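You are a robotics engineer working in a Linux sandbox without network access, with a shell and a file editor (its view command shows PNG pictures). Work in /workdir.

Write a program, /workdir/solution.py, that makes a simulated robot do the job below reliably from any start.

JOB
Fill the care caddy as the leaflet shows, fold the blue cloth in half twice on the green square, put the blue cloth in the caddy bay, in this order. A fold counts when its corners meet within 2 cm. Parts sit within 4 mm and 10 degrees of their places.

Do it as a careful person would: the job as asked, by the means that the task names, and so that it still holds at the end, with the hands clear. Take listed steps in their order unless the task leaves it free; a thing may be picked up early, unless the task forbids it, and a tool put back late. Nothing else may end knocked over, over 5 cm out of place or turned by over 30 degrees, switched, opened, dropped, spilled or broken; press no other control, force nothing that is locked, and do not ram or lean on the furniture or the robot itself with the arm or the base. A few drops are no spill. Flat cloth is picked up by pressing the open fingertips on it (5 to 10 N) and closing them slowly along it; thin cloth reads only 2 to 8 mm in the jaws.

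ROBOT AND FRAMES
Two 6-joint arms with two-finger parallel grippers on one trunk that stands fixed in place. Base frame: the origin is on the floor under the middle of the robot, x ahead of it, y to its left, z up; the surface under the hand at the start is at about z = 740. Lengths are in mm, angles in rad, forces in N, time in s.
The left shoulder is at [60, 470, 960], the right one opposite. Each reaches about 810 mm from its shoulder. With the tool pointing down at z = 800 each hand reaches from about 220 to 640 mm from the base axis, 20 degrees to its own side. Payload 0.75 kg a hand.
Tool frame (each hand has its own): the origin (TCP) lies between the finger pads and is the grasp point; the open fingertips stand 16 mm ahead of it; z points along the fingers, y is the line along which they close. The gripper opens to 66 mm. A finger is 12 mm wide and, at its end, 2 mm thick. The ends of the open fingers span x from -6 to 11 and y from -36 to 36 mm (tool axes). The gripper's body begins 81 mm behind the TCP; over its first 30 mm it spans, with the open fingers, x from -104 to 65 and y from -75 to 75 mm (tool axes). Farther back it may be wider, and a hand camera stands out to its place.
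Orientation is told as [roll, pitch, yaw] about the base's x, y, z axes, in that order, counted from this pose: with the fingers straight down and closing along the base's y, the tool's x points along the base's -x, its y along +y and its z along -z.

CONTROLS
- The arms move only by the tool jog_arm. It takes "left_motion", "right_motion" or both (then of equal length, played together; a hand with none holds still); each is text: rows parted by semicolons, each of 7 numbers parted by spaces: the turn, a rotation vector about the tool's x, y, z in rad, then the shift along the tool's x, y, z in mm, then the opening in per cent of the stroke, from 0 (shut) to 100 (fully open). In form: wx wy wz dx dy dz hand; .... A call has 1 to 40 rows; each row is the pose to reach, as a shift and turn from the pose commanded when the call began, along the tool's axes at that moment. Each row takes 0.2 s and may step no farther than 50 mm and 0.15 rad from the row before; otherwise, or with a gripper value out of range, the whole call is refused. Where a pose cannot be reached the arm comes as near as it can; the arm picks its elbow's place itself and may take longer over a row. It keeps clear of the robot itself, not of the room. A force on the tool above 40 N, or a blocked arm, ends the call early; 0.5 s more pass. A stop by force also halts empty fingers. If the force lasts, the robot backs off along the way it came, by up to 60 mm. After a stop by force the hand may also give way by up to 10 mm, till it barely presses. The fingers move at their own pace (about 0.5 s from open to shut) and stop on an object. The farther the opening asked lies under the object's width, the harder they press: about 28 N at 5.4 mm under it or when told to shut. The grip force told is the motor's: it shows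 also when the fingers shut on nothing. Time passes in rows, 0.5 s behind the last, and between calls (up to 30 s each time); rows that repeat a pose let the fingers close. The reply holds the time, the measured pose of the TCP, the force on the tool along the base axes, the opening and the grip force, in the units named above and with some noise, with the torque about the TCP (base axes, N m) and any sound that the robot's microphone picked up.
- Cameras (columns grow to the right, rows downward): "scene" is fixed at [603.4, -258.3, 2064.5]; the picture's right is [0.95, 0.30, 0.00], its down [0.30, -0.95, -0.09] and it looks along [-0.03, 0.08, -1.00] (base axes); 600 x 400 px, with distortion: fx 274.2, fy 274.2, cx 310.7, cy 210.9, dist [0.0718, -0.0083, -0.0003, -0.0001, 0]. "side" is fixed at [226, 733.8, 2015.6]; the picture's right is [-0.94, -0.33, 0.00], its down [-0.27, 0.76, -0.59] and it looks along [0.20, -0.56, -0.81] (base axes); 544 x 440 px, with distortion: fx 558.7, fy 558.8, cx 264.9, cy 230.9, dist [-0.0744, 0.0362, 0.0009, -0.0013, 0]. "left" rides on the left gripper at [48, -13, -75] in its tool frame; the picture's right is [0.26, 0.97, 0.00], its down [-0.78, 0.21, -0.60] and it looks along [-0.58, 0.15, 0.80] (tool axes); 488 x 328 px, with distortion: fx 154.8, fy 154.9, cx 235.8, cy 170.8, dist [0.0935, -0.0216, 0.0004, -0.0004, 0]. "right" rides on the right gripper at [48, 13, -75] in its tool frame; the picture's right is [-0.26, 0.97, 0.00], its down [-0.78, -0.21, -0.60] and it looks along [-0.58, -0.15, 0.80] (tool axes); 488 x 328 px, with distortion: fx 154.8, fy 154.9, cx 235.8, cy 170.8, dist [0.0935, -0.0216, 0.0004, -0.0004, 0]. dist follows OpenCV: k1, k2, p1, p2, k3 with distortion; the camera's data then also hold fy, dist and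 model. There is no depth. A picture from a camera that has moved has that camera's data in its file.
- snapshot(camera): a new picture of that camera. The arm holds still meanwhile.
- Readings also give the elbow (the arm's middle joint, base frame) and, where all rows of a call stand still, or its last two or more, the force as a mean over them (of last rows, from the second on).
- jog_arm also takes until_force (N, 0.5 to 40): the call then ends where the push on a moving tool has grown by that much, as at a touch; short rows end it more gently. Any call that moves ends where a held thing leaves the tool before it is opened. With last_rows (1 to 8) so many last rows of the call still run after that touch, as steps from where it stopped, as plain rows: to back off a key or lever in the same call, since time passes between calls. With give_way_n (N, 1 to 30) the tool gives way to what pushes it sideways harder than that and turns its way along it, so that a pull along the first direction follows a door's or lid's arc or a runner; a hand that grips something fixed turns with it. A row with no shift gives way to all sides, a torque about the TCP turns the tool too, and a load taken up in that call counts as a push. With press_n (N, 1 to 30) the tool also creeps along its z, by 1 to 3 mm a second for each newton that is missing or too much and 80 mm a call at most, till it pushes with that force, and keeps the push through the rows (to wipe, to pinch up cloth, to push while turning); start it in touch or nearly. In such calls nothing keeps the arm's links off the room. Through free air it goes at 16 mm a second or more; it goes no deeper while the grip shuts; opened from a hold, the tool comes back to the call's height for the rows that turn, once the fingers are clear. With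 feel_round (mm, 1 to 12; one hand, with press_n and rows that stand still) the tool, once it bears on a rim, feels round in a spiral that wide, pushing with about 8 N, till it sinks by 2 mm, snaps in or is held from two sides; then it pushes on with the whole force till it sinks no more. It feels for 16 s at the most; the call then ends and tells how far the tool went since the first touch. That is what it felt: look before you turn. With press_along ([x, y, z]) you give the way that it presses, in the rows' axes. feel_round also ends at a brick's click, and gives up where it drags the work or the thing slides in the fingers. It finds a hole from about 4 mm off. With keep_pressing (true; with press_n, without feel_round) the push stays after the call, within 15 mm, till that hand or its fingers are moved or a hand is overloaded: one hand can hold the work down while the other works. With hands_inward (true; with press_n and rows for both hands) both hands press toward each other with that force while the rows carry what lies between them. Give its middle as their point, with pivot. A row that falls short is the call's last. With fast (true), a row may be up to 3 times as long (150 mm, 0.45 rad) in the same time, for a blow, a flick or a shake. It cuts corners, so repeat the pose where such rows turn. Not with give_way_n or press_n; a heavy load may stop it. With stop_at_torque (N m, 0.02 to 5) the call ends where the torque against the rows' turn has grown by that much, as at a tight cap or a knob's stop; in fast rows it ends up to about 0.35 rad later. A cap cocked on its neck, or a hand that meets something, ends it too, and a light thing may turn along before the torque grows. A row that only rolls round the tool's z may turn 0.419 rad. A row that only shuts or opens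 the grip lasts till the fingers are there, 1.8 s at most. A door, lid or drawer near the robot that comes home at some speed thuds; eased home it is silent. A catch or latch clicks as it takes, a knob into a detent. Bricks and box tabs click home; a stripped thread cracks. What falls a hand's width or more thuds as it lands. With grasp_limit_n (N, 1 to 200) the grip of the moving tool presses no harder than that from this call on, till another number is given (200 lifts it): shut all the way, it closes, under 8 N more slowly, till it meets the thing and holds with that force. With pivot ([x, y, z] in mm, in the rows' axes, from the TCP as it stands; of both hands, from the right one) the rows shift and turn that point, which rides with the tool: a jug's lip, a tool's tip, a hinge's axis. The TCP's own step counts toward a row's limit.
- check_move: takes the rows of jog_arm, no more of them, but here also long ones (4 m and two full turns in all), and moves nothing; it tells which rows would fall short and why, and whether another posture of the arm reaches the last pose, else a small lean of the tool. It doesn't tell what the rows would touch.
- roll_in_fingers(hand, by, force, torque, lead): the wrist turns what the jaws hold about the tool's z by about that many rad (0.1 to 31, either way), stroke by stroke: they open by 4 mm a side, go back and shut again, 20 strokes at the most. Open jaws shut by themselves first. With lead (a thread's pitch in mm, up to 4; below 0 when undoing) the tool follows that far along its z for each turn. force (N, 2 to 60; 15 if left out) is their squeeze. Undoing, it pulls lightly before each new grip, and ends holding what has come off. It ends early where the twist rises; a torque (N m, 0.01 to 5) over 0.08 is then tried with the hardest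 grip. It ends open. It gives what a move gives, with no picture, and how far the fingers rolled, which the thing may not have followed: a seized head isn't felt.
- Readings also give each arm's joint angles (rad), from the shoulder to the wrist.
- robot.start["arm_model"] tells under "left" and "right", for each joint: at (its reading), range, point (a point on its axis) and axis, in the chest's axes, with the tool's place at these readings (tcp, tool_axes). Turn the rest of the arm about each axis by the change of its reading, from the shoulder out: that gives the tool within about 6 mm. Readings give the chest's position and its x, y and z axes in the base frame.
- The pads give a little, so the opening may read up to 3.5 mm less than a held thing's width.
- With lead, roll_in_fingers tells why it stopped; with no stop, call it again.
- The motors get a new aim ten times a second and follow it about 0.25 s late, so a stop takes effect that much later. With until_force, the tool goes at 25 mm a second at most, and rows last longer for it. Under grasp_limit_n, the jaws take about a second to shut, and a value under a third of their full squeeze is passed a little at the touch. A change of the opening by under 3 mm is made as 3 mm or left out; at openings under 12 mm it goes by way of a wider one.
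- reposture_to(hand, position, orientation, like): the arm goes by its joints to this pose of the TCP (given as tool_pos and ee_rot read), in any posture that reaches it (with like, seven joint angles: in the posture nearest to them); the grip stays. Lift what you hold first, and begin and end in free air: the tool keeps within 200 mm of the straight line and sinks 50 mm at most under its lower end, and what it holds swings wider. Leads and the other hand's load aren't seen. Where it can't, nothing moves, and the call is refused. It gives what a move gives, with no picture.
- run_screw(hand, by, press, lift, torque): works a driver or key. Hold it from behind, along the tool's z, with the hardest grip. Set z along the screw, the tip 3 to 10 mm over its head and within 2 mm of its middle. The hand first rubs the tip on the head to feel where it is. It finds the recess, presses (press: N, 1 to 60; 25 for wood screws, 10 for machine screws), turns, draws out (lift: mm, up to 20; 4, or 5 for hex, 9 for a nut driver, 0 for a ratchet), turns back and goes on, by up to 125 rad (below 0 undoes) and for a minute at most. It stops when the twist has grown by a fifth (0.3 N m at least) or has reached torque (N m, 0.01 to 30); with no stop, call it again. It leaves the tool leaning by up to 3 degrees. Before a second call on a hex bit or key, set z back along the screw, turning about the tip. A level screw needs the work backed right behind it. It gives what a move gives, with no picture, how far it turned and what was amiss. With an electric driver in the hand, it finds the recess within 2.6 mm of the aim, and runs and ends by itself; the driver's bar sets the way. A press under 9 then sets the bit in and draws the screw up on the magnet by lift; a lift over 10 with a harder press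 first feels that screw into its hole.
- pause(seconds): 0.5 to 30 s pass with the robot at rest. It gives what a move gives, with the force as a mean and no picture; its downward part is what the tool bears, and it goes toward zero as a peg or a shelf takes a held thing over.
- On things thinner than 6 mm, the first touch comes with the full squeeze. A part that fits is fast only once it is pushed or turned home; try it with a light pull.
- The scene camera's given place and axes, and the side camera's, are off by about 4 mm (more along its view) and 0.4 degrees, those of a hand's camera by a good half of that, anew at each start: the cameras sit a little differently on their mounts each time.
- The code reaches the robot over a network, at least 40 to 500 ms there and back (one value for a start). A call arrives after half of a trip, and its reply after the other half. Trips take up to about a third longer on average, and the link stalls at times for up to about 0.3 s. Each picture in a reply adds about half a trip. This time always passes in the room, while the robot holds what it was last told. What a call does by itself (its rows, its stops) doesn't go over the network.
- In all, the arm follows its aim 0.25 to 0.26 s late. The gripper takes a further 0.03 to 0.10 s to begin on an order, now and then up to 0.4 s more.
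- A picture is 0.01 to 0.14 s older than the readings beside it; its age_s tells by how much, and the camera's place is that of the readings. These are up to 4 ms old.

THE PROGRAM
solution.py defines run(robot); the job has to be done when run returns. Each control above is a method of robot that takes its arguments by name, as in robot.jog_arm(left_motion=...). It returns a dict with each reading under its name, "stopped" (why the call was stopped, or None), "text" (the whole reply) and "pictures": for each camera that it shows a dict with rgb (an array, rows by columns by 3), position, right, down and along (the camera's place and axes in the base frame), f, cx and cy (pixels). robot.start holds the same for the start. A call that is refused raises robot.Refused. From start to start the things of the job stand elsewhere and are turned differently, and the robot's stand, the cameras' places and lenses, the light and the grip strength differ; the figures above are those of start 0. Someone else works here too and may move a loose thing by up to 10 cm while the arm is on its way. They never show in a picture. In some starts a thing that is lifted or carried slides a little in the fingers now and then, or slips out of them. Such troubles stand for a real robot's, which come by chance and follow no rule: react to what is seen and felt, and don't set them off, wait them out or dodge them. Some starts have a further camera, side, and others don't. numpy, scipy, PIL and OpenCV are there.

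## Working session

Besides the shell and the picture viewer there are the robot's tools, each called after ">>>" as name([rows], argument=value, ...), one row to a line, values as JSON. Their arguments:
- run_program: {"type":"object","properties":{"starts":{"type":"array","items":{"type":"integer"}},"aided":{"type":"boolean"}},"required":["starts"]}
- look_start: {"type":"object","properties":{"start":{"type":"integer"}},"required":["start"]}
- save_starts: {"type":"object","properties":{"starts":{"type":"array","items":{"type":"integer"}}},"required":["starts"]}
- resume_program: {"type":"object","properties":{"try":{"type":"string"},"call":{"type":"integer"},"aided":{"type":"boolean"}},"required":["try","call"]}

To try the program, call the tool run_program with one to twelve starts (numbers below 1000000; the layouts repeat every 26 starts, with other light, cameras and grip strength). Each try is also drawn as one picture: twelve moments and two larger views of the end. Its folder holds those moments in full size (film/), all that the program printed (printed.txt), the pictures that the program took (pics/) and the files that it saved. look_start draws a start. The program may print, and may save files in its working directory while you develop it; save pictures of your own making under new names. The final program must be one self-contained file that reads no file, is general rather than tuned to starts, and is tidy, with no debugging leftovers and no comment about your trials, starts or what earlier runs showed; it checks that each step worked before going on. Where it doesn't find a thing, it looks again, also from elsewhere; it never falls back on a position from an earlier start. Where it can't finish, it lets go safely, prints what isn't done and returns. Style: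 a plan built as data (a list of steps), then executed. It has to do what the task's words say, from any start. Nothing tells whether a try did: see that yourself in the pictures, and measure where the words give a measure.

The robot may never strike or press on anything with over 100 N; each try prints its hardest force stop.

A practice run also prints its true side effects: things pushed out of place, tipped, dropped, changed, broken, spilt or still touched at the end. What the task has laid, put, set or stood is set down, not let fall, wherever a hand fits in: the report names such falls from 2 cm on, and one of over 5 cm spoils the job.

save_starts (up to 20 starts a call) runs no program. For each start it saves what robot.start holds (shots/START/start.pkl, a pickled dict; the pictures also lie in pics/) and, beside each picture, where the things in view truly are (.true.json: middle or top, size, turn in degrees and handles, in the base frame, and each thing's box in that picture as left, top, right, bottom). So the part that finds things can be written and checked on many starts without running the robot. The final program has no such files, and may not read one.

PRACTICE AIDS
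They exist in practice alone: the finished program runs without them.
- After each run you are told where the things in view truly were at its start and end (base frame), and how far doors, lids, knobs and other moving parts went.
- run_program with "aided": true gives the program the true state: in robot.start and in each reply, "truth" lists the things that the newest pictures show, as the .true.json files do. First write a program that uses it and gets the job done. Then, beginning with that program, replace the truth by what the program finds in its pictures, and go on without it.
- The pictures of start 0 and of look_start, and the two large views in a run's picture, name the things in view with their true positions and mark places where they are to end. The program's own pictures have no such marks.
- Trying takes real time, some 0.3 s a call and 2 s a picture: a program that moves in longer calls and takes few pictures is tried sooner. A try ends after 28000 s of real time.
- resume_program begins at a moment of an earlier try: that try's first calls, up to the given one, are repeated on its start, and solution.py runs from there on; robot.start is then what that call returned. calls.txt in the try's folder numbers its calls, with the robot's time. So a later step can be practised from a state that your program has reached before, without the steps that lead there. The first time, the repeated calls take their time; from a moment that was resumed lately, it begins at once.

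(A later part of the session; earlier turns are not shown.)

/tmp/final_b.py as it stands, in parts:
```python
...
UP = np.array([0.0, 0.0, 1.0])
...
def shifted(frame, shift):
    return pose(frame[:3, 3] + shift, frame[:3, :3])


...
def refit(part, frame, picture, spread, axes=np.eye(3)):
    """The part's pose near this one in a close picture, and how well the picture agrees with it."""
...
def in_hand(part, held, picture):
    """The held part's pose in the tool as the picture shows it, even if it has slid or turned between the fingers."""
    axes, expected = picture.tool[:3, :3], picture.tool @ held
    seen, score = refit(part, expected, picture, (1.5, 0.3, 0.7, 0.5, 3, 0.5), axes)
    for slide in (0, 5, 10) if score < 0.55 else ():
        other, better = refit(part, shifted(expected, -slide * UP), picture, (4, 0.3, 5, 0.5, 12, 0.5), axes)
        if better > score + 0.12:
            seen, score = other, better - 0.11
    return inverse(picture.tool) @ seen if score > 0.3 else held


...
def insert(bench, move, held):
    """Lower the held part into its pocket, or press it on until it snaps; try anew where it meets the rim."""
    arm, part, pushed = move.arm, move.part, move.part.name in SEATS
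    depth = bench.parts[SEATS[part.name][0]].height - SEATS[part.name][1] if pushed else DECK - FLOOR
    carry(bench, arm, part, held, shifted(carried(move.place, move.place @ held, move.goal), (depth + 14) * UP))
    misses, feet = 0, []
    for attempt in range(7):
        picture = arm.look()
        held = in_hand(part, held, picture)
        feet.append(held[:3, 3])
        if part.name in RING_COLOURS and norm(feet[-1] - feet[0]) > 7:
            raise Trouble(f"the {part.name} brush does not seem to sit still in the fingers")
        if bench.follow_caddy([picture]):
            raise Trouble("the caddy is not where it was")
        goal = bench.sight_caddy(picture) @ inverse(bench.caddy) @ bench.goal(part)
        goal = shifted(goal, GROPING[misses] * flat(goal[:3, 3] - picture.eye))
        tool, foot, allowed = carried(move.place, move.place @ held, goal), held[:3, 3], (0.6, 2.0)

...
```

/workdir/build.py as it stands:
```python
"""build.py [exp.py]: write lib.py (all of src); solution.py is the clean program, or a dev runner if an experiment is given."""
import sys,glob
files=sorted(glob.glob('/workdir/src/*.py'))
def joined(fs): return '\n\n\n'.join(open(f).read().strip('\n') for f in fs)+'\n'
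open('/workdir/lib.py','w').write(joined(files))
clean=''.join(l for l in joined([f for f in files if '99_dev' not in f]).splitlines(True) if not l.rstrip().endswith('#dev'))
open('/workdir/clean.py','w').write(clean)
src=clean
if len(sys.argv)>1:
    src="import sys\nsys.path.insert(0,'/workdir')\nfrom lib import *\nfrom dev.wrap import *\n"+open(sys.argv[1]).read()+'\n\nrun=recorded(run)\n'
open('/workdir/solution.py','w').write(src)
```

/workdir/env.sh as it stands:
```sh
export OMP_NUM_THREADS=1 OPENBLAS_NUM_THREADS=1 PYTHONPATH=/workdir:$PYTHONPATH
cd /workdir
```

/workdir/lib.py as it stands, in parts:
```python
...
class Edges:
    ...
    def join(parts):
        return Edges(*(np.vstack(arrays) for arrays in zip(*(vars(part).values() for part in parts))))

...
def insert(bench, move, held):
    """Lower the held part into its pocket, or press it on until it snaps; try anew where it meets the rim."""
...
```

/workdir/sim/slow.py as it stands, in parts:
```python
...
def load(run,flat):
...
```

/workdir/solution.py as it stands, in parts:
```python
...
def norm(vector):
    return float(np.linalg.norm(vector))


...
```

View /workdir/v/a.png

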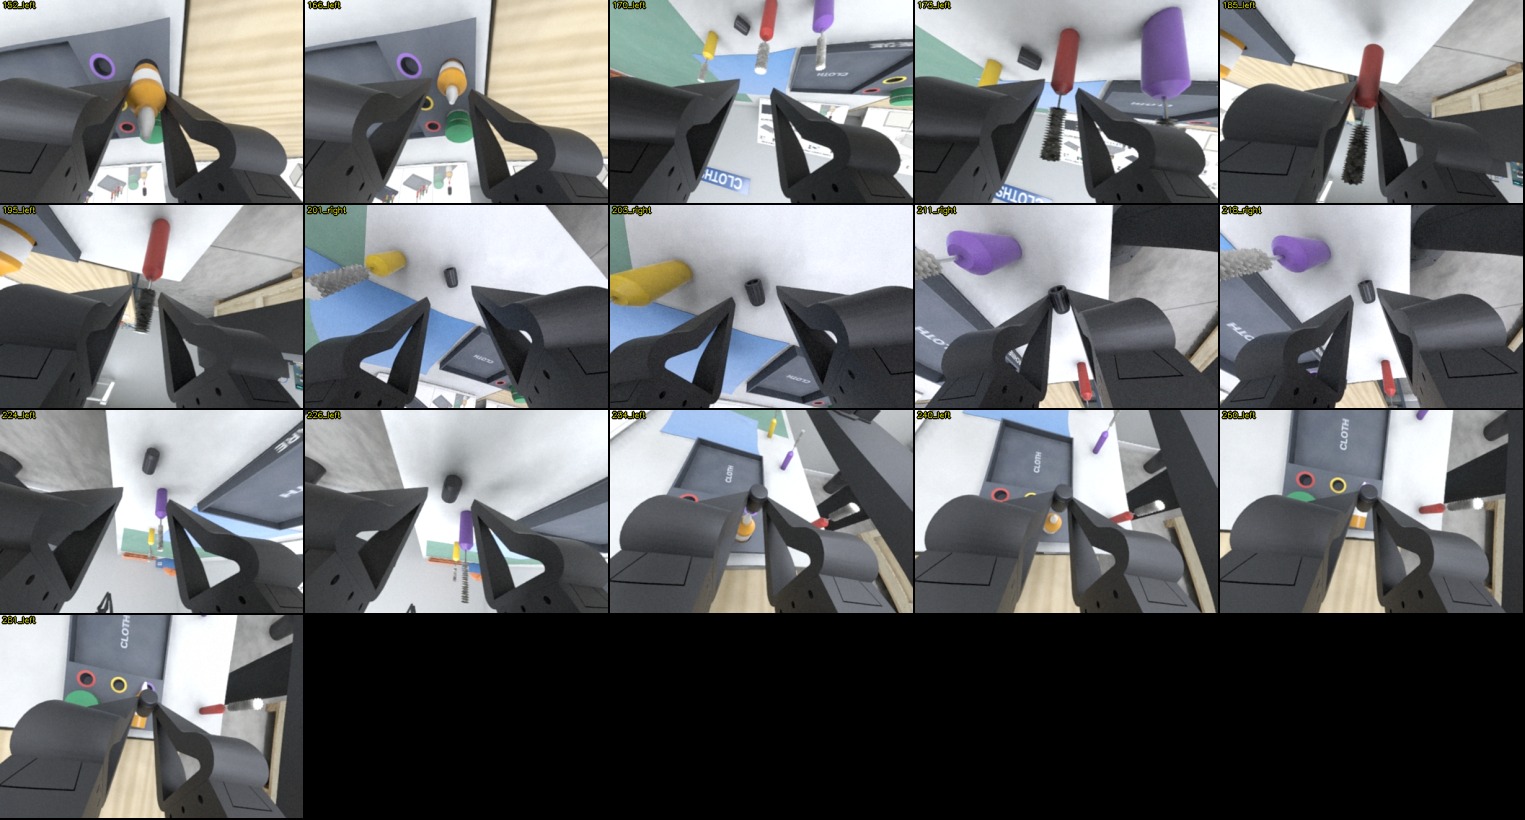

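```bash
cd /workdir && python - <<'EOF'
import glob,re
for f in sorted(glob.glob('runs/1[0-3]*/full.txt')):
    L=open(f).read().split('\n'); out=[]
    for i,l in enumerate(L):
        if l.startswith('   in hand') and 'refit cap' in L[i-1]:
            k=i-1; sc=[]
            while 'refit cap' in L[k]: sc.insert(0,L[k].split()[-1]); k-=1
            v=[float(x) for x in re.findall(r'-?\d+\.?\d*',l)]
            place='I' if 'caddy' in L[i+1] else 'S'
            nxt=next((m.split()[0] for m in L[i+1:i+8] if m.startswith('RETRY')),'')
            if place=='I': out.append('%s d[%.0f %.0f] r%.0f %s'%('/'.join(sc),v[0],v[2],v[4],nxt[:1]))
    if out: print(f.split('/')[1].replace('start',''),' | '.join(out))
EOF
python - <<'EOF'
import json,numpy as np
for n in (234,240,260,281,304):
    d=json.load(open('/workdir/runs/135_start2113/pics/%d_left.json'%n)); print(n,d['position'],d['along'],round(np.degrees(np.arccos(-d['along'][2])),1))
EOF
```

```text
104_156 0.73 d[0 -0] r1 
104_158 0.72 d[0 -0] r0 
104_159 1.00 d[0 -0] r1 
104_162 0.63 d[0 -0] r-2 
104_165 0.92 d[-4 -1] r2 
104_168 0.65 d[-5 -1] r4 
104_169 0.72 d[-0 -0] r0 
104_170 0.60 d[-3 -1] r-2 
104_175 0.38/0.39/0.37/0.38 d[1 0] r2 
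116_160 0.71 d[-1 -0] r-1 
116_163 0.61 d[-2 -0] r-0 
116_167 0.49/0.53/0.53/0.51 d[-1 -0] r2 
116_169 0.73 d[1 0] r1 
116_946 0.76 d[-0 -0] r0 
116_951 0.62 d[0 -0] r-2 
116_952 0.77 d[-1 -0] r0 
116_953 0.86 d[3 0] r2 
116_956 0.55/0.54/0.66/0.63 d[-2 -0] r-1 
116_957 0.84 d[-1 -0] r-0 
116_958 0.41/0.50/0.46/0.46 d[-2 -1] r-1 
116_961 0.81 d[-0 -0] r-1 
125_1326 0.77 d[-0 -0] r2 
125_1327 0.95 d[-2 -0] r-0 
125_1328 0.66 d[-2 -0] r-0 
125_1329 0.96 d[0 -1] r1 
125_1331 0.53/0.76/0.71/0.69 d[0 -3] r-0 
125_1332 0.99 d[-1 0] r0 
125_1334 0.62 d[-1 -0] r-1 
125_1335 1.00 d[-1 -0] r-1 
125_1338 0.80 d[-2 -0] r-0 
125_1340 0.93 d[-1 0] r0 
125_1344 0.53/0.59/0.67/0.68 d[-3 2] r-10  | 0.68 d[0 -0] r-1  | 0.68 d[0 -0] r-0  | 0.74 d[0 -0] r-0 
125_1345 0.36/0.36/0.33/0.29 d[-2 -0] r2 
131_2031 0.90 d[0 -1] r1 
234 [527.0, 271.9, 932.2] [-0.2101, -0.4319, -0.8771] 28.7
240 [526.7, 255.1, 956.3] [-0.16, -0.2542, -0.9538] 17.5
260 [521.1, 224.3, 962.6] [-0.1076, 0.0041, -0.9942] 6.2
281 [521.3, 226.6, 965.1] [-0.1052, 0.0441, -0.9934] 6.6
304 [521.5, 226.0, 953.9] [-0.1069, 0.0391, -0.9935] 6.5
```

```bash
cd /workdir && . ./env.sh && python - <<'EOF'
from dev.sub import *
sub('src/65_filling.py','''    for slide in (0, 5, 10) if score < 0.55 else ():
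        other, better = refit(part, shifted(expected, -slide * UP), picture, (4, 0.3, 5, 0.5, 12, 0.5), axes)
''','''    swivel = 1 if part.name == "cap" else 12      # the cap is too short and dark to show how it is tilted
    for slide in (0, 5, 10) if score < 0.55 else ():
        other, better = refit(part, shifted(expected, -slide * UP), picture, (4, 0.3, 5, 0.5, swivel, 0.5), axes)
''')
sub('src/65_filling.py','''    misses, feet = 0, []
''','''    misses, feet, grasped = 0, [], held
''')
sub('src/65_filling.py','''        held = in_hand(part, held, picture)
        feet''','''        held = in_hand(part, grasped if part.name == "cap" else held, picture)
        feet''')
EOF
python build.py && python -c "import solution" && diff /tmp/final_b.py solution.py; cp solution.py /tmp/final_c.py; md5sum solution.py
```

```text
1432a1433
>     swivel = 1 if part.name == "cap" else 12      # the cap is too short and dark to show how it is tilted
1434c1435
<         other, better = refit(part, shifted(expected, -slide * UP), picture, (4, 0.3, 5, 0.5, 12, 0.5), axes)
---
>         other, better = refit(part, shifted(expected, -slide * UP), picture, (4, 0.3, 5, 0.5, swivel, 0.5), axes)
1481c1482
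<     misses, feet = 0, []
---
>     misses, feet, grasped = 0, [], held
1484c1485
<         held = in_hand(part, held, picture)
---
>         held = in_hand(part, grasped if part.name == "cap" else held, picture)
04287f2b6a24b6667ab5ccb2b5b1aa76  solution.py
```

>>> run_program(starts=[2139,2115,2116,2117,2118,2119,2120,2121,2123,2124], aided=false)

```text
start 2139: the program ran to its end; ended at 807 s after 478 calls; force stops 0; side effects: none; picture: runs/136_start2139/film.png
truly, at the start (base frame, mm): grease tub middle [356.0, 228.0, 764.0], turned 39.0 degrees; oil bottle middle [407.0, 60.0, 785.0], turned 23.0 degrees; red nozzle brush middle [392.0, -102.0, 793.0], turned -92.0 degrees; yellow nozzle brush middle [427.0, -226.0, 793.0], turned -94.0 degrees; purple nozzle brush middle [388.0, -36.0, 793.0], turned -79.0 degrees; grease tub lid middle [385.0, 130.0, 746.0], turned -162.0 degrees; oil bottle cap middle [409.0, -152.0, 749.0], turned 113.0 degrees; blue cloth middle [618.0, -195.0, 741.0], its own corners [[468.0, -53.0, 741.0], [476.0, -334.0, 741.0], [759.0, -332.0, 741.0], [752.0, -51.0, 743.0]], 100% lying open; green square top [627.0, -565.0, 740.0], turned 90.0 degrees; caddy bay top [562.0, 50.0, 744.0], turned 90.0 degrees; care caddy middle [562.0, 105.0, 750.0], turned -90.0 degrees
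truly, at the end (base frame, mm): grease tub middle [609.0, 221.0, 768.0], turned 63.0 degrees; oil bottle middle [520.0, 221.0, 789.0], turned 47.0 degrees; red nozzle brush middle [625.0, 165.0, 797.0], turned -89.0 degrees; yellow nozzle brush middle [564.0, 165.0, 797.0], turned -22.0 degrees; purple nozzle brush middle [504.0, 165.0, 797.0], turned -31.0 degrees; grease tub lid middle [609.0, 221.0, 791.0], turned -138.0 degrees; oil bottle cap middle [520.0, 221.0, 827.0], turned 59.0 degrees; blue cloth middle [545.0, 22.0, 750.0], its own corners [[488.0, -41.0, 755.0], [491.0, -36.0, 745.0], [491.0, -41.0, 746.0], [482.0, -38.0, 762.0]], 27% lying open; green square top [627.0, -565.0, 740.0], turned 90.0 degrees; caddy bay top [564.0, 49.0, 744.0], turned 90.0 degrees; seal tin middle [522.0, 667.0, 750.0], turned -78.0 degrees; fuse carton middle [612.0, 663.0, 750.0], turned -96.0 degrees; white spares box right front ear middle [530.0, 770.0, 741.0], turned to -0.0 degrees (shut 90.0, open 0.0)
truly, parts that move: white spares box right front ear turns from 90 (shut) to 0 (open) degrees: -0 at the start, -0 to -0 on the way, -0 at the end
All steps are done.

start 2115: the program ran to its end; ended at 1044 s after 646 calls; force stops 0; side effects: none; picture: runs/136_start2115/film.png
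truly, at the start (base frame, mm): grease tub middle [312.0, 259.0, 764.0], turned -50.0 degrees; oil bottle middle [269.0, 112.0, 785.0], turned -45.0 degrees; red nozzle brush middle [304.0, -50.0, 793.0], turned -119.0 degrees; yellow nozzle brush middle [265.0, -113.0, 793.0], turned -56.0 degrees; purple nozzle brush middle [351.0, -39.0, 793.0], turned -117.0 degrees; grease tub lid middle [274.0, 177.0, 746.0], turned 5.0 degrees; blue cloth middle [510.0, -174.0, 742.0], its own corners [[320.0, -105.0, 741.0], [429.0, -355.0, 741.0], [691.0, -247.0, 741.0], [579.0, 10.0, 743.0]], 100% lying open; green square top [527.0, -515.0, 740.0], turned 90.0 degrees; caddy bay top [462.0, 100.0, 744.0], turned 90.0 degrees; care caddy middle [462.0, 155.0, 750.0], turned -90.0 degrees
truly, at the end (base frame, mm): grease tub middle [508.0, 272.0, 768.0], turned -51.0 degrees; oil bottle middle [419.0, 272.0, 789.0], turned -22.0 degrees; red nozzle brush middle [524.0, 216.0, 797.0], turned 180.0 degrees; yellow nozzle brush middle [464.0, 216.0, 797.0], turned 63.0 degrees; purple nozzle brush middle [404.0, 215.0, 797.0], turned -69.0 degrees; grease tub lid middle [508.0, 272.0, 791.0], turned 112.0 degrees; oil bottle cap middle [419.0, 272.0, 827.0], turned -138.0 degrees; blue cloth middle [439.0, 72.0, 750.0], its own corners [[381.0, 9.0, 753.0], [379.0, 19.0, 745.0], [380.0, 10.0, 746.0], [373.0, 15.0, 759.0]], 25% lying open; green square top [527.0, -515.0, 740.0], turned 90.0 degrees; caddy bay top [463.0, 99.0, 744.0], turned 90.0 degrees; seal tin middle [422.0, 718.0, 750.0], turned -78.0 degrees; fuse carton middle [512.0, 713.0, 750.0], turned -96.0 degrees; care caddy middle [463.0, 154.0, 750.0], turned -90.0 degrees; filter cartridge middle [602.0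, 718.0, 750.0], turned -90.0 degrees; white spares box right front ear middle [429.0, 821.0, 741.0], turned to -0.0 degrees (shut 90.0, open 0.0)
truly, parts that move: white spares box right front ear turns from 90 (shut) to 0 (open) degrees: -0 at the start, -0 to -0 on the way, -0 at the end
looking again, since the cap does not go into its place
All steps are done.

start 2116: the program ran to its end; ended at 1056 s after 522 calls; force stops 0; side effects: none; picture: runs/136_start2116/film.png
truly, at the start (base frame, mm): grease tub middle [362.0, 130.0, 764.0], turned -94.0 degrees; oil bottle middle [348.0, -52.0, 785.0], turned -64.0 degrees; red nozzle brush middle [386.0, -117.0, 793.0], turned -94.0 degrees; yellow nozzle brush middle [408.0, -353.0, 794.0], turned -81.0 degrees; purple nozzle brush middle [385.0, -251.0, 795.0], turned -106.0 degrees; grease tub lid middle [342.0, 35.0, 746.0], turned -141.0 degrees; oil bottle cap middle [329.0, -261.0, 749.0], turned -69.0 degrees; blue cloth middle [495.0, -314.0, 741.0], its own corners [[327.0, -195.0, 741.0], [376.0, -472.0, 741.0], [655.0, -427.0, 741.0], [606.0, -152.0, 743.0]], 100% lying open; green square top [577.0, -665.0, 740.0], turned 90.0 degrees; caddy bay top [512.0, -50.0, 744.0], turned 90.0 degrees; care caddy middle [512.0, 5.0, 750.0], turned -90.0 degrees
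truly, at the end (base frame, mm): grease tub middle [561.0, 119.0, 768.0], turned -105.0 degrees; oil bottle middle [471.0, 119.0, 789.0], turned -39.0 degrees; red nozzle brush middle [574.0, 63.0, 797.0], turned -106.0 degrees; yellow nozzle brush middle [515.0, 63.0, 797.0], turned 14.0 degrees; purple nozzle brush middle [456.0, 64.0, 797.0], turned -107.0 degrees; grease tub lid middle [561.0, 119.0, 791.0], turned -117.0 degrees; oil bottle cap middle [471.0, 119.0, 827.0], turned -39.0 degrees; blue cloth middle [484.0, -80.0, 752.0], its own corners [[433.0, -142.0, 753.0], [427.0, -130.0, 745.0], [424.0, -132.0, 745.0], [432.0, -134.0, 765.0]], 24% lying open; green square top [577.0, -665.0, 740.0], turned 90.0 degrees; caddy bay top [514.0, -53.0, 744.0], turned 90.0 degrees; seal tin middle [472.0, 567.0, 750.0], turned -78.0 degrees; fuse carton middle [562.0, 563.0, 750.0], turned -96.0 degrees; white spares box right front ear middle [480.0, 670.0, 741.0], turned to -0.0 degrees (shut 90.0, open 0.0); white spares box right side middle [572.0, 670.0, 741.0], turned to -0.0 degrees (shut 90.0, open 0.0); white spares box inner wall middle [423.0, 778.0, 741.0], turned to -0.0 degrees (shut 90.0, open 0.0); filter cartridge middle [652.0, 568.0, 750.0], turned -90.0 degrees
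truly, parts that move: white spares box right front ear turns from 90 (shut) to 0 (open) degrees: -0 at the start, -0 to -0 on the way, -0 at the end; white spares box right side turns from 90 (shut) to 0 (open) degrees: -0 at the start, -0 to -0 on the way, -0 at the end; white spares box inner wall turns from 90 (shut) to 0 (open) degrees: -0 at the start, -0 to -0 on the way, -0 at the end
the cap lies the other way round
looking again, since the cap is not where it was
All steps are done.

start 2117: the program ran to its end; ended at 1142 s after 539 calls; force stops 0; side effects: none; picture: runs/136_start2117/film.png
truly, at the start (base frame, mm): grease tub middle [301.0, 230.0, 764.0], turned 153.0 degrees; oil bottle middle [306.0, 70.0, 785.0], turned 179.0 degrees; red nozzle brush middle [299.0, -140.0, 793.0], turned -115.0 degrees; yellow nozzle brush middle [387.0, -105.0, 793.0], turned -91.0 degrees; purple nozzle brush middle [330.0, 19.0, 793.0], turned -101.0 degrees; grease tub lid middle [352.0, 128.0, 746.0], turned 87.0 degrees; oil bottle cap middle [419.0, -185.0, 749.0], turned 88.0 degrees; blue cloth middle [542.0, -142.0, 745.0], its own corners [[389.0, -11.0, 752.0], [406.0, -281.0, 741.0], [689.0, -271.0, 741.0], [661.0, 8.0, 743.0]], 100% lying open; green square top [577.0, -565.0, 740.0], turned 90.0 degrees; caddy bay top [512.0, 50.0, 744.0], turned 90.0 degrees; care caddy middle [512.0, 105.0, 750.0], turned -90.0 degrees
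truly, at the end (base frame, mm): grease tub middle [558.0, 223.0, 768.0], turned 165.0 degrees; oil bottle middle [468.0, 222.0, 789.0], turned -156.0 degrees; red nozzle brush middle [299.0, -140.0, 793.0], turned -115.0 degrees; yellow nozzle brush middle [301.0, 195.0, 793.0], turned -174.0 degrees; purple nozzle brush middle [330.0, 19.0, 793.0], turned -101.0 degrees; grease tub lid middle [558.0, 223.0, 791.0], turned 159.0 degrees; oil bottle cap middle [392.0, -369.0, 749.0], turned -102.0 degrees; blue cloth middle [478.0, -705.0, 741.0], its own corners [[318.0, -575.0, 741.0], [348.0, -853.0, 741.0], [628.0, -830.0, 741.0], [599.0, -550.0, 743.0]], 100% lying open; green square top [577.0, -565.0, 740.0], turned 90.0 degrees; caddy bay top [512.0, 50.0, 744.0], turned 90.0 degrees; seal tin middle [472.0, 668.0, 750.0], turned -78.0 degrees; fuse carton middle [562.0, 663.0, 750.0], turned -96.0 degrees; white spares box right front ear middle [479.0, 771.0, 741.0], turned to -0.0 degrees (shut 90.0, open 0.0); care caddy middle [512.0, 105.0, 750.0], turned -90.0 degrees; filter cartridge middle [652.0, 668.0, 750.0], turned -90.0 degrees
truly, parts that move: white spares box right front ear turns from 90 (shut) to 0 (open) degrees: -0 at the start, -0 to -0 on the way, -0 at the end
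looking again, since the cap is not to be seen
looking again, since the cap is not to be seen
looking again, since the cap is not to be seen
looking again, since the cap is not to be seen
looking again, since the cap is not to be seen
looking again, since the cap is not to be seen
looking again, since the cap is not to be seen
looking again, since the cap is not to be seen
looking again, since the cap is not to be seen
stopping, since the cap could not be brought to its place
Not done: press the cap on the bottle; put the red brush in the red ring; put the yellow brush in the yellow ring; put the purple brush in the purple ring; fold the cloth in half on the green square; fold the cloth in half again; put the cloth in the bay; square up the cloth in the bay

start 2118: the program ran to its end; ended at 795 s after 481 calls; force stops 0; side effects: none; picture: runs/136_start2118/film.png
truly, at the start (base frame, mm): grease tub middle [298.0, 169.0, 764.0], turned -73.0 degrees; oil bottle middle [391.0, -270.0, 785.0], turned 157.0 degrees; red nozzle brush middle [343.0, -78.0, 793.0], turned -88.0 degrees; yellow nozzle brush middle [323.0, -185.0, 793.0], turned -106.0 degrees; purple nozzle brush middle [387.0, -172.0, 793.0], turned -119.0 degrees; grease tub lid middle [355.0, -19.0, 746.0], turned -107.0 degrees; oil bottle cap middle [380.0, 77.0, 749.0], turned 75.0 degrees; blue cloth middle [563.0, -228.0, 742.0], its own corners [[435.0, -85.0, 779.0], [402.0, -344.0, 741.0], [682.0, -383.0, 741.0], [714.0, -105.0, 750.0]], 100% lying open; green square top [577.0, -615.0, 740.0], turned 90.0 degrees; caddy bay top [512.0, 0.0, 744.0], turned 90.0 degrees; care caddy middle [512.0, 55.0, 750.0], turned -90.0 degrees
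truly, at the end (base frame, mm): grease tub middle [559.0, 171.0, 768.0], turned -61.0 degrees; oil bottle middle [470.0, 170.0, 789.0], turned -154.0 degrees; red nozzle brush middle [575.0, 115.0, 797.0], turned -76.0 degrees; yellow nozzle brush middle [516.0, 115.0, 797.0], turned -22.0 degrees; purple nozzle brush middle [456.0, 115.0, 797.0], turned -155.0 degrees; grease tub lid middle [559.0, 171.0, 791.0], turned -71.0 degrees; oil bottle cap middle [470.0, 170.0, 827.0], turned 100.0 degrees; blue cloth middle [485.0, -30.0, 752.0], its own corners [[422.0, -95.0, 769.0], [426.0, -79.0, 745.0], [440.0, -92.0, 745.0], [424.0, -90.0, 745.0]], 25% lying open; green square top [577.0, -615.0, 740.0], turned 90.0 degrees; caddy bay top [514.0, -2.0, 744.0], turned 90.0 degrees; seal tin middle [472.0, 617.0, 750.0], turned -78.0 degrees; fuse carton middle [562.0, 613.0, 750.0], turned -96.0 degrees
truly, parts that move: white spares box right front ear turns from 90 (shut) to 0 (open) degrees: -0 at the start, -0 to -0 on the way, -0 at the end; white spares box right side turns from 90 (shut) to 0 (open) degrees: -0 at the start, -0 to -0 on the way, -0 at the end; white spares box inner wall turns from 90 (shut) to 0 (open) degrees: -0 at the start, -0 to -0 on the way, -0 at the end
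going on, although the corners do not meet
Not done: fold the cloth in half on the green square

start 2119: the program ran to its end; ended at 957 s after 519 calls; force stops 0; side effects: none; picture: runs/136_start2119/film.png
truly, at the start (base frame, mm): grease tub middle [316.0, 212.0, 764.0], turned -161.0 degrees; oil bottle middle [301.0, 34.0, 785.0], turned 87.0 degrees; red nozzle brush middle [331.0, -121.0, 793.0], turned -121.0 degrees; yellow nozzle brush middle [334.0, -197.0, 793.0], turned -91.0 degrees; purple nozzle brush middle [381.0, -122.0, 793.0], turned -105.0 degrees; grease tub lid middle [337.0, 100.0, 746.0], turned -36.0 degrees; oil bottle cap middle [377.0, -175.0, 749.0], turned 80.0 degrees; blue cloth middle [534.0, -192.0, 742.0], its own corners [[431.0, -31.0, 781.0], [358.0, -285.0, 741.0], [630.0, -363.0, 741.0], [702.0, -91.0, 743.0]], 100% lying open; green square top [577.0, -565.0, 740.0], turned 90.0 degrees; caddy bay top [512.0, 50.0, 744.0], turned 90.0 degrees; care caddy middle [512.0, 105.0, 750.0], turned -90.0 degrees
truly, at the end (base frame, mm): grease tub middle [564.0, 219.0, 768.0], turned -136.0 degrees; oil bottle middle [473.0, 219.0, 789.0], turned 110.0 degrees; red nozzle brush middle [577.0, 163.0, 797.0], turned -122.0 degrees; yellow nozzle brush middle [517.0, 163.0, 797.0], turned -56.0 degrees; purple nozzle brush middle [459.0, 164.0, 797.0], turned 121.0 degrees; grease tub lid middle [564.0, 219.0, 791.0], turned 36.0 degrees; oil bottle cap middle [473.0, 219.0, 827.0], turned 95.0 degrees; blue cloth middle [492.0, 20.0, 749.0], its own corners [[426.0, -39.0, 746.0], [429.0, -42.0, 745.0], [446.0, -43.0, 746.0], [440.0, -43.0, 758.0]], 27% lying open; green square top [577.0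, -565.0, 740.0], turned 90.0 degrees; caddy bay top [517.0, 47.0, 744.0], turned 90.0 degrees; seal tin middle [472.0, 667.0, 750.0], turned -78.0 degrees; fuse carton middle [562.0, 663.0, 750.0], turned -96.0 degrees; white spares box right front ear middle [480.0, 770.0, 741.0], turned to -0.0 degrees (shut 90.0, open 0.0); filter cartridge middle [652.0, 668.0, 750.0], turned -90.0 degrees
truly, parts that move: white spares box right front ear turns from 90 (shut) to 0 (open) degrees: -0 at the start, -0 to -0 on the way, -0 at the end
the cap lies the other way round
All steps are done.

start 2120: the program ran to its end; ended at 850 s after 472 calls; force stops 0; side effects: none; picture: runs/136_start2120/film.png
truly, at the start (base frame, mm): grease tub middle [378.0, 234.0, 764.0], turned -88.0 degrees; oil bottle middle [323.0, -193.0, 785.0], turned -84.0 degrees; red nozzle brush middle [394.0, -155.0, 795.0], turned -86.0 degrees; yellow nozzle brush middle [437.0, -97.0, 795.0], turned -72.0 degrees; purple nozzle brush middle [316.0, -11.0, 793.0], turned -89.0 degrees; grease tub lid middle [351.0, 139.0, 746.0], turned -178.0 degrees; oil bottle cap middle [289.0, 151.0, 749.0], turned 123.0 degrees; blue cloth middle [511.0, -194.0, 741.0], its own corners [[347.0, -72.0, 741.0], [389.0, -349.0, 741.0], [668.0, -312.0, 741.0], [627.0, -37.0, 746.0]], 100% lying open; green square top [577.0, -565.0, 740.0], turned 90.0 degrees; caddy bay top [512.0, 50.0, 744.0], turned 90.0 degrees; care caddy middle [512.0, 105.0, 750.0], turned -90.0 degrees
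truly, at the end (base frame, mm): grease tub middle [557.0, 222.0, 768.0], turned -112.0 degrees; oil bottle middle [467.0, 222.0, 789.0], turned -48.0 degrees; red nozzle brush middle [571.0, 166.0, 797.0], turned -63.0 degrees; yellow nozzle brush middle [513.0, 166.0, 797.0], turned 1.0 degrees; purple nozzle brush middle [453.0, 166.0, 797.0], turned -112.0 degrees; grease tub lid middle [557.0, 222.0, 791.0], turned 169.0 degrees; oil bottle cap middle [467.0, 222.0, 827.0], turned 79.0 degrees; blue cloth middle [489.0, 22.0, 749.0], its own corners [[423.0, -38.0, 758.0], [428.0, -41.0, 745.0], [439.0, -40.0, 747.0], [447.0, -41.0, 759.0]], 27% lying open; green square top [577.0, -565.0, 740.0], turned 90.0 degrees; caddy bay top [513.0, 49.0, 744.0], turned 90.0 degrees; seal tin middle [472.0, 667.0, 750.0], turned -78.0 degrees; fuse carton middle [562.0, 663.0, 750.0], turned -96.0 degrees; white spares box right front ear middle [480.0, 770.0, 741.0], turned to -0.0 degrees (shut 90.0, open 0.0); filter cartridge middle [652.0, 668.0, 750.0], turned -90.0 degrees; care caddy middle [512.0, 104.0, 750.0], turned -90.0 degrees
truly, parts that move: white spares box right front ear turns from 90 (shut) to 0 (open) degrees: -0 at the start, -0 to -0 on the way, -0 at the end
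All steps are done.

start 2121: the program ran to its end; ended at 716 s after 418 calls; force stops 0; side effects: none; picture: runs/136_start2121/film.png
truly, at the start (base frame, mm): grease tub middle [308.0, 221.0, 764.0], turned 107.0 degrees; oil bottle middle [321.0, 30.0, 785.0], turned 19.0 degrees; red nozzle brush middle [379.0, -96.0, 793.0], turned -67.0 degrees; yellow nozzle brush middle [351.0, -141.0, 793.0], turned -96.0 degrees; purple nozzle brush middle [431.0, -86.0, 795.0], turned -76.0 degrees; grease tub lid middle [320.0, 109.0, 746.0], turned 71.0 degrees; oil bottle cap middle [337.0, -55.0, 749.0], turned 133.0 degrees; blue cloth middle [512.0, -206.0, 741.0], its own corners [[392.0, -39.0, 741.0], [347.0, -315.0, 741.0], [626.0, -366.0, 741.0], [669.0, -88.0, 743.0]], 100% lying open; green square top [577.0, -565.0, 740.0], turned 90.0 degrees; caddy bay top [512.0, 50.0, 744.0], turned 90.0 degrees; care caddy middle [512.0, 105.0, 750.0], turned -90.0 degrees
truly, at the end (base frame, mm): grease tub middle [557.0, 223.0, 768.0], turned 132.0 degrees; oil bottle middle [469.0, 223.0, 789.0], turned 44.0 degrees; red nozzle brush middle [573.0, 166.0, 797.0], turned -80.0 degrees; yellow nozzle brush middle [513.0, 167.0, 797.0], turned -24.0 degrees; purple nozzle brush middle [453.0, 166.0, 797.0], turned -4.0 degrees; grease tub lid middle [557.0, 223.0, 791.0], turned 107.0 degrees; oil bottle cap middle [469.0, 223.0, 827.0], turned -167.0 degrees; blue cloth middle [487.0, 23.0, 750.0], its own corners [[423.0, -37.0, 754.0], [423.0, -40.0, 745.0], [432.0, -40.0, 747.0], [431.0, -43.0, 763.0]], 26% lying open; green square top [577.0, -565.0, 740.0], turned 90.0 degrees; caddy bay top [513.0, 50.0, 744.0], turned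 90.0 degrees; care caddy middle [513.0, 105.0, 750.0], turned -90.0 degrees
truly, parts that move: white spares box right front ear turns from 90 (shut) to 0 (open) degrees: -0 at the start, -0 to -0 on the way, -0 at the end
All steps are done.

start 2123: the program ran to its end; ended at 830 s after 419 calls; force stops 0; side effects: none; picture: runs/136_start2123/film.png
truly, at the start (base frame, mm): grease tub middle [304.0, 247.0, 764.0], turned -153.0 degrees; oil bottle middle [340.0, 52.0, 785.0], turned 85.0 degrees; red nozzle brush middle [304.0, -119.0, 793.0], turned -68.0 degrees; yellow nozzle brush middle [351.0, -175.0, 793.0], turned -68.0 degrees; purple nozzle brush middle [365.0, -14.0, 793.0], turned -91.0 degrees; grease tub lid middle [341.0, 133.0, 746.0], turned -138.0 degrees; oil bottle cap middle [418.0, -79.0, 749.0], turned 69.0 degrees; blue cloth middle [518.0, -222.0, 741.0], its own corners [[335.0, -132.0, 741.0], [422.0, -394.0, 741.0], [692.0, -311.0, 741.0], [601.0, -47.0, 743.0]], 100% lying open; green square top [577.0, -565.0, 740.0], turned 90.0 degrees; caddy bay top [512.0, 50.0, 744.0], turned 90.0 degrees; care caddy middle [512.0, 105.0, 750.0], turned -90.0 degrees
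truly, at the end (base frame, mm): grease tub middle [560.0, 221.0, 768.0], turned -140.0 degrees; oil bottle middle [470.0, 221.0, 789.0], turned 121.0 degrees; red nozzle brush middle [575.0, 165.0, 797.0], turned -55.0 degrees; yellow nozzle brush middle [515.0, 166.0, 797.0], turned 0.0 degrees; purple nozzle brush middle [454.0, 166.0, 797.0], turned -127.0 degrees; grease tub lid middle [560.0, 221.0, 791.0], turned -102.0 degrees; oil bottle cap middle [470.0, 221.0, 827.0], turned 100.0 degrees; blue cloth middle [489.0, 24.0, 750.0], its own corners [[423.0, -28.0, 763.0], [431.0, -41.0, 745.0], [438.0, -40.0, 747.0], [442.0, -40.0, 758.0]], 27% lying open; green square top [577.0, -565.0, 740.0], turned 90.0 degrees; caddy bay top [514.0, 49.0, 744.0], turned 90.0 degrees; seal tin middle [472.0, 667.0, 750.0], turned -78.0 degrees; fuse carton middle [562.0, 663.0, 750.0], turned -96.0 degrees; white spares box right front ear middle [480.0, 770.0, 741.0], turned to -0.0 degrees (shut 90.0, open 0.0); filter cartridge middle [652.0, 668.0, 750.0], turned -90.0 degrees; care caddy middle [514.0, 104.0, 750.0], turned -90.0 degrees
truly, parts that move: white spares box right front ear turns from 90 (shut) to 0 (open) degrees: -0 at the start, -0 to -0 on the way, -0 at the end
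All steps are done.

start 2124: the program ran to its end; ended at 758 s after 443 calls; force stops 0; side effects: none; picture: runs/136_start2124/film.png
truly, at the start (base frame, mm): grease tub middle [316.0, 222.0, 764.0], turned -99.0 degrees; oil bottle middle [379.0, -41.0, 785.0], turned 152.0 degrees; red nozzle brush middle [286.0, -123.0, 793.0], turned -121.0 degrees; yellow nozzle brush middle [343.0, -230.0, 793.0], turned -63.0 degrees; purple nozzle brush middle [282.0, -62.0, 793.0], turned -103.0 degrees; grease tub lid middle [363.0, 36.0, 746.0], turned 99.0 degrees; oil bottle cap middle [374.0, 186.0, 749.0], turned 131.0 degrees; blue cloth middle [495.0, -223.0, 741.0], its own corners [[364.0, -64.0, 741.0], [336.0, -344.0, 741.0], [618.0, -376.0, 741.0], [645.0, -97.0, 743.0]], 100% lying open; green square top [577.0, -565.0, 740.0], turned 90.0 degrees; caddy bay top [512.0, 50.0, 744.0], turned 90.0 degrees; care caddy middle [512.0, 105.0, 750.0], turned -90.0 degrees
truly, at the end (base frame, mm): grease tub middle [556.0, 222.0, 768.0], turned -90.0 degrees; oil bottle middle [466.0, 222.0, 789.0], turned 139.0 degrees; red nozzle brush middle [571.0, 166.0, 797.0], turned -105.0 degrees; yellow nozzle brush middle [511.0, 167.0, 797.0], turned 9.0 degrees; purple nozzle brush middle [451.0, 166.0, 797.0], turned -31.0 degrees; grease tub lid middle [556.0, 222.0, 791.0], turned 99.0 degrees; oil bottle cap middle [466.0, 222.0, 827.0], turned -144.0 degrees; blue cloth middle [489.0, 23.0, 749.0], its own corners [[424.0, -38.0, 761.0], [429.0, -34.0, 745.0], [431.0, -39.0, 745.0], [425.0, -35.0, 759.0]], 26% lying open; green square top [577.0, -565.0, 740.0], turned 90.0 degrees; caddy bay top [512.0, 50.0, 744.0],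 turned 90.0 degrees; seal tin middle [472.0, 667.0, 750.0], turned -78.0 degrees; fuse carton middle [562.0, 663.0, 750.0], turned -96.0 degrees; filter cartridge middle [652.0, 668.0, 750.0], turned -90.0 degrees; care caddy middle [512.0, 105.0, 750.0], turned -90.0 degrees
truly, parts that move: white spares box right front ear turns from 90 (shut) to 0 (open) degrees: -0 at the start, -0 to -0 on the way, -0 at the end
All steps are done.
```

```bash
cd /workdir && . ./env.sh && md5sum solution.py && python - <<'EOF'
import numpy as np
D={2139:"488 -41 755 491 -36 745 491 -41 746 482 -38 762",2115:"381 9 753 379 19 745 380 10 746 373 15 759",2116:"433 -142 753 427 -130 745 424 -132 745 432 -134 765",2118:"422 -95 769 426 -79 745 440 -92 745 424 -90 745",2119:"426 -39 746 429 -42 745 446 -43 746 440 -43 758",2120:"423 -38 758 428 -41 745 439 -40 747 447 -41 759",2121:"423 -37 754 423 -40 745 432 -40 747 431 -43 763",2123:"423 -28 763 431 -41 745 438 -40 747 442 -40 758",2124:"424 -38 761 429 -34 745 431 -39 745 425 -35 759"}
for k,v in D.items():
    c=np.array(v.split(),float).reshape(4,3); d=c[:,None]-c[None]; print(k,'%.1f %.1f'%(np.linalg.norm(d[...,:2],axis=2).max(),np.linalg.norm(d,axis=2).max()))
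EOF
```

```text
04287f2b6a24b6667ab5ccb2b5b1aa76  solution.py
2139 9.5 19.3
2115 10.2 15.7
2116 13.5 21.6
2118 19.1 30.1
2119 20.4 20.4
2120 24.2 24.2
2121 10.0 19.9
2123 22.5 25.0
2124 7.2 17.5
```

View /workdir/runs/136_start2117/film.png

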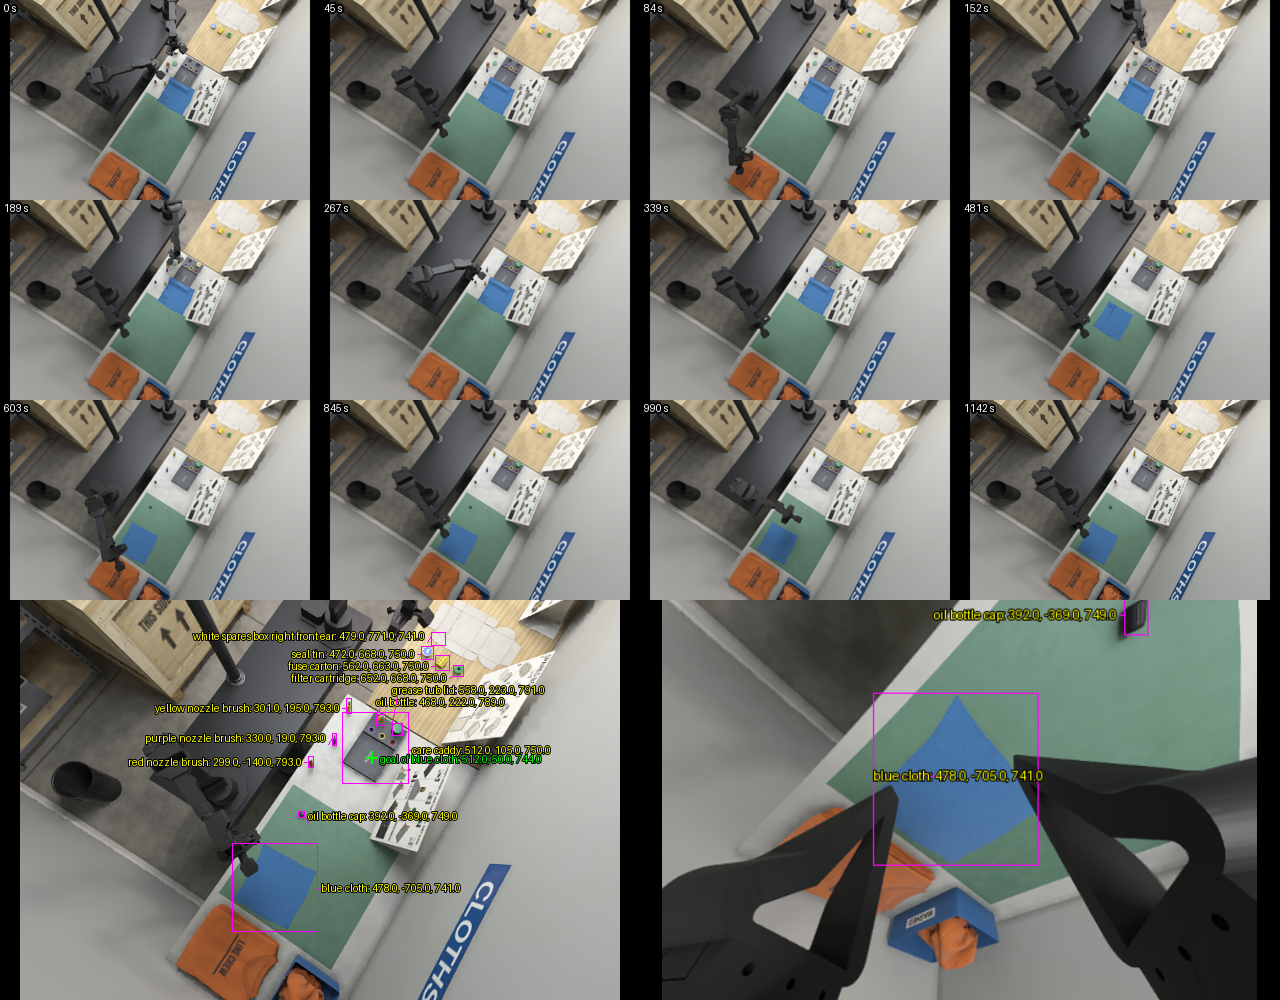

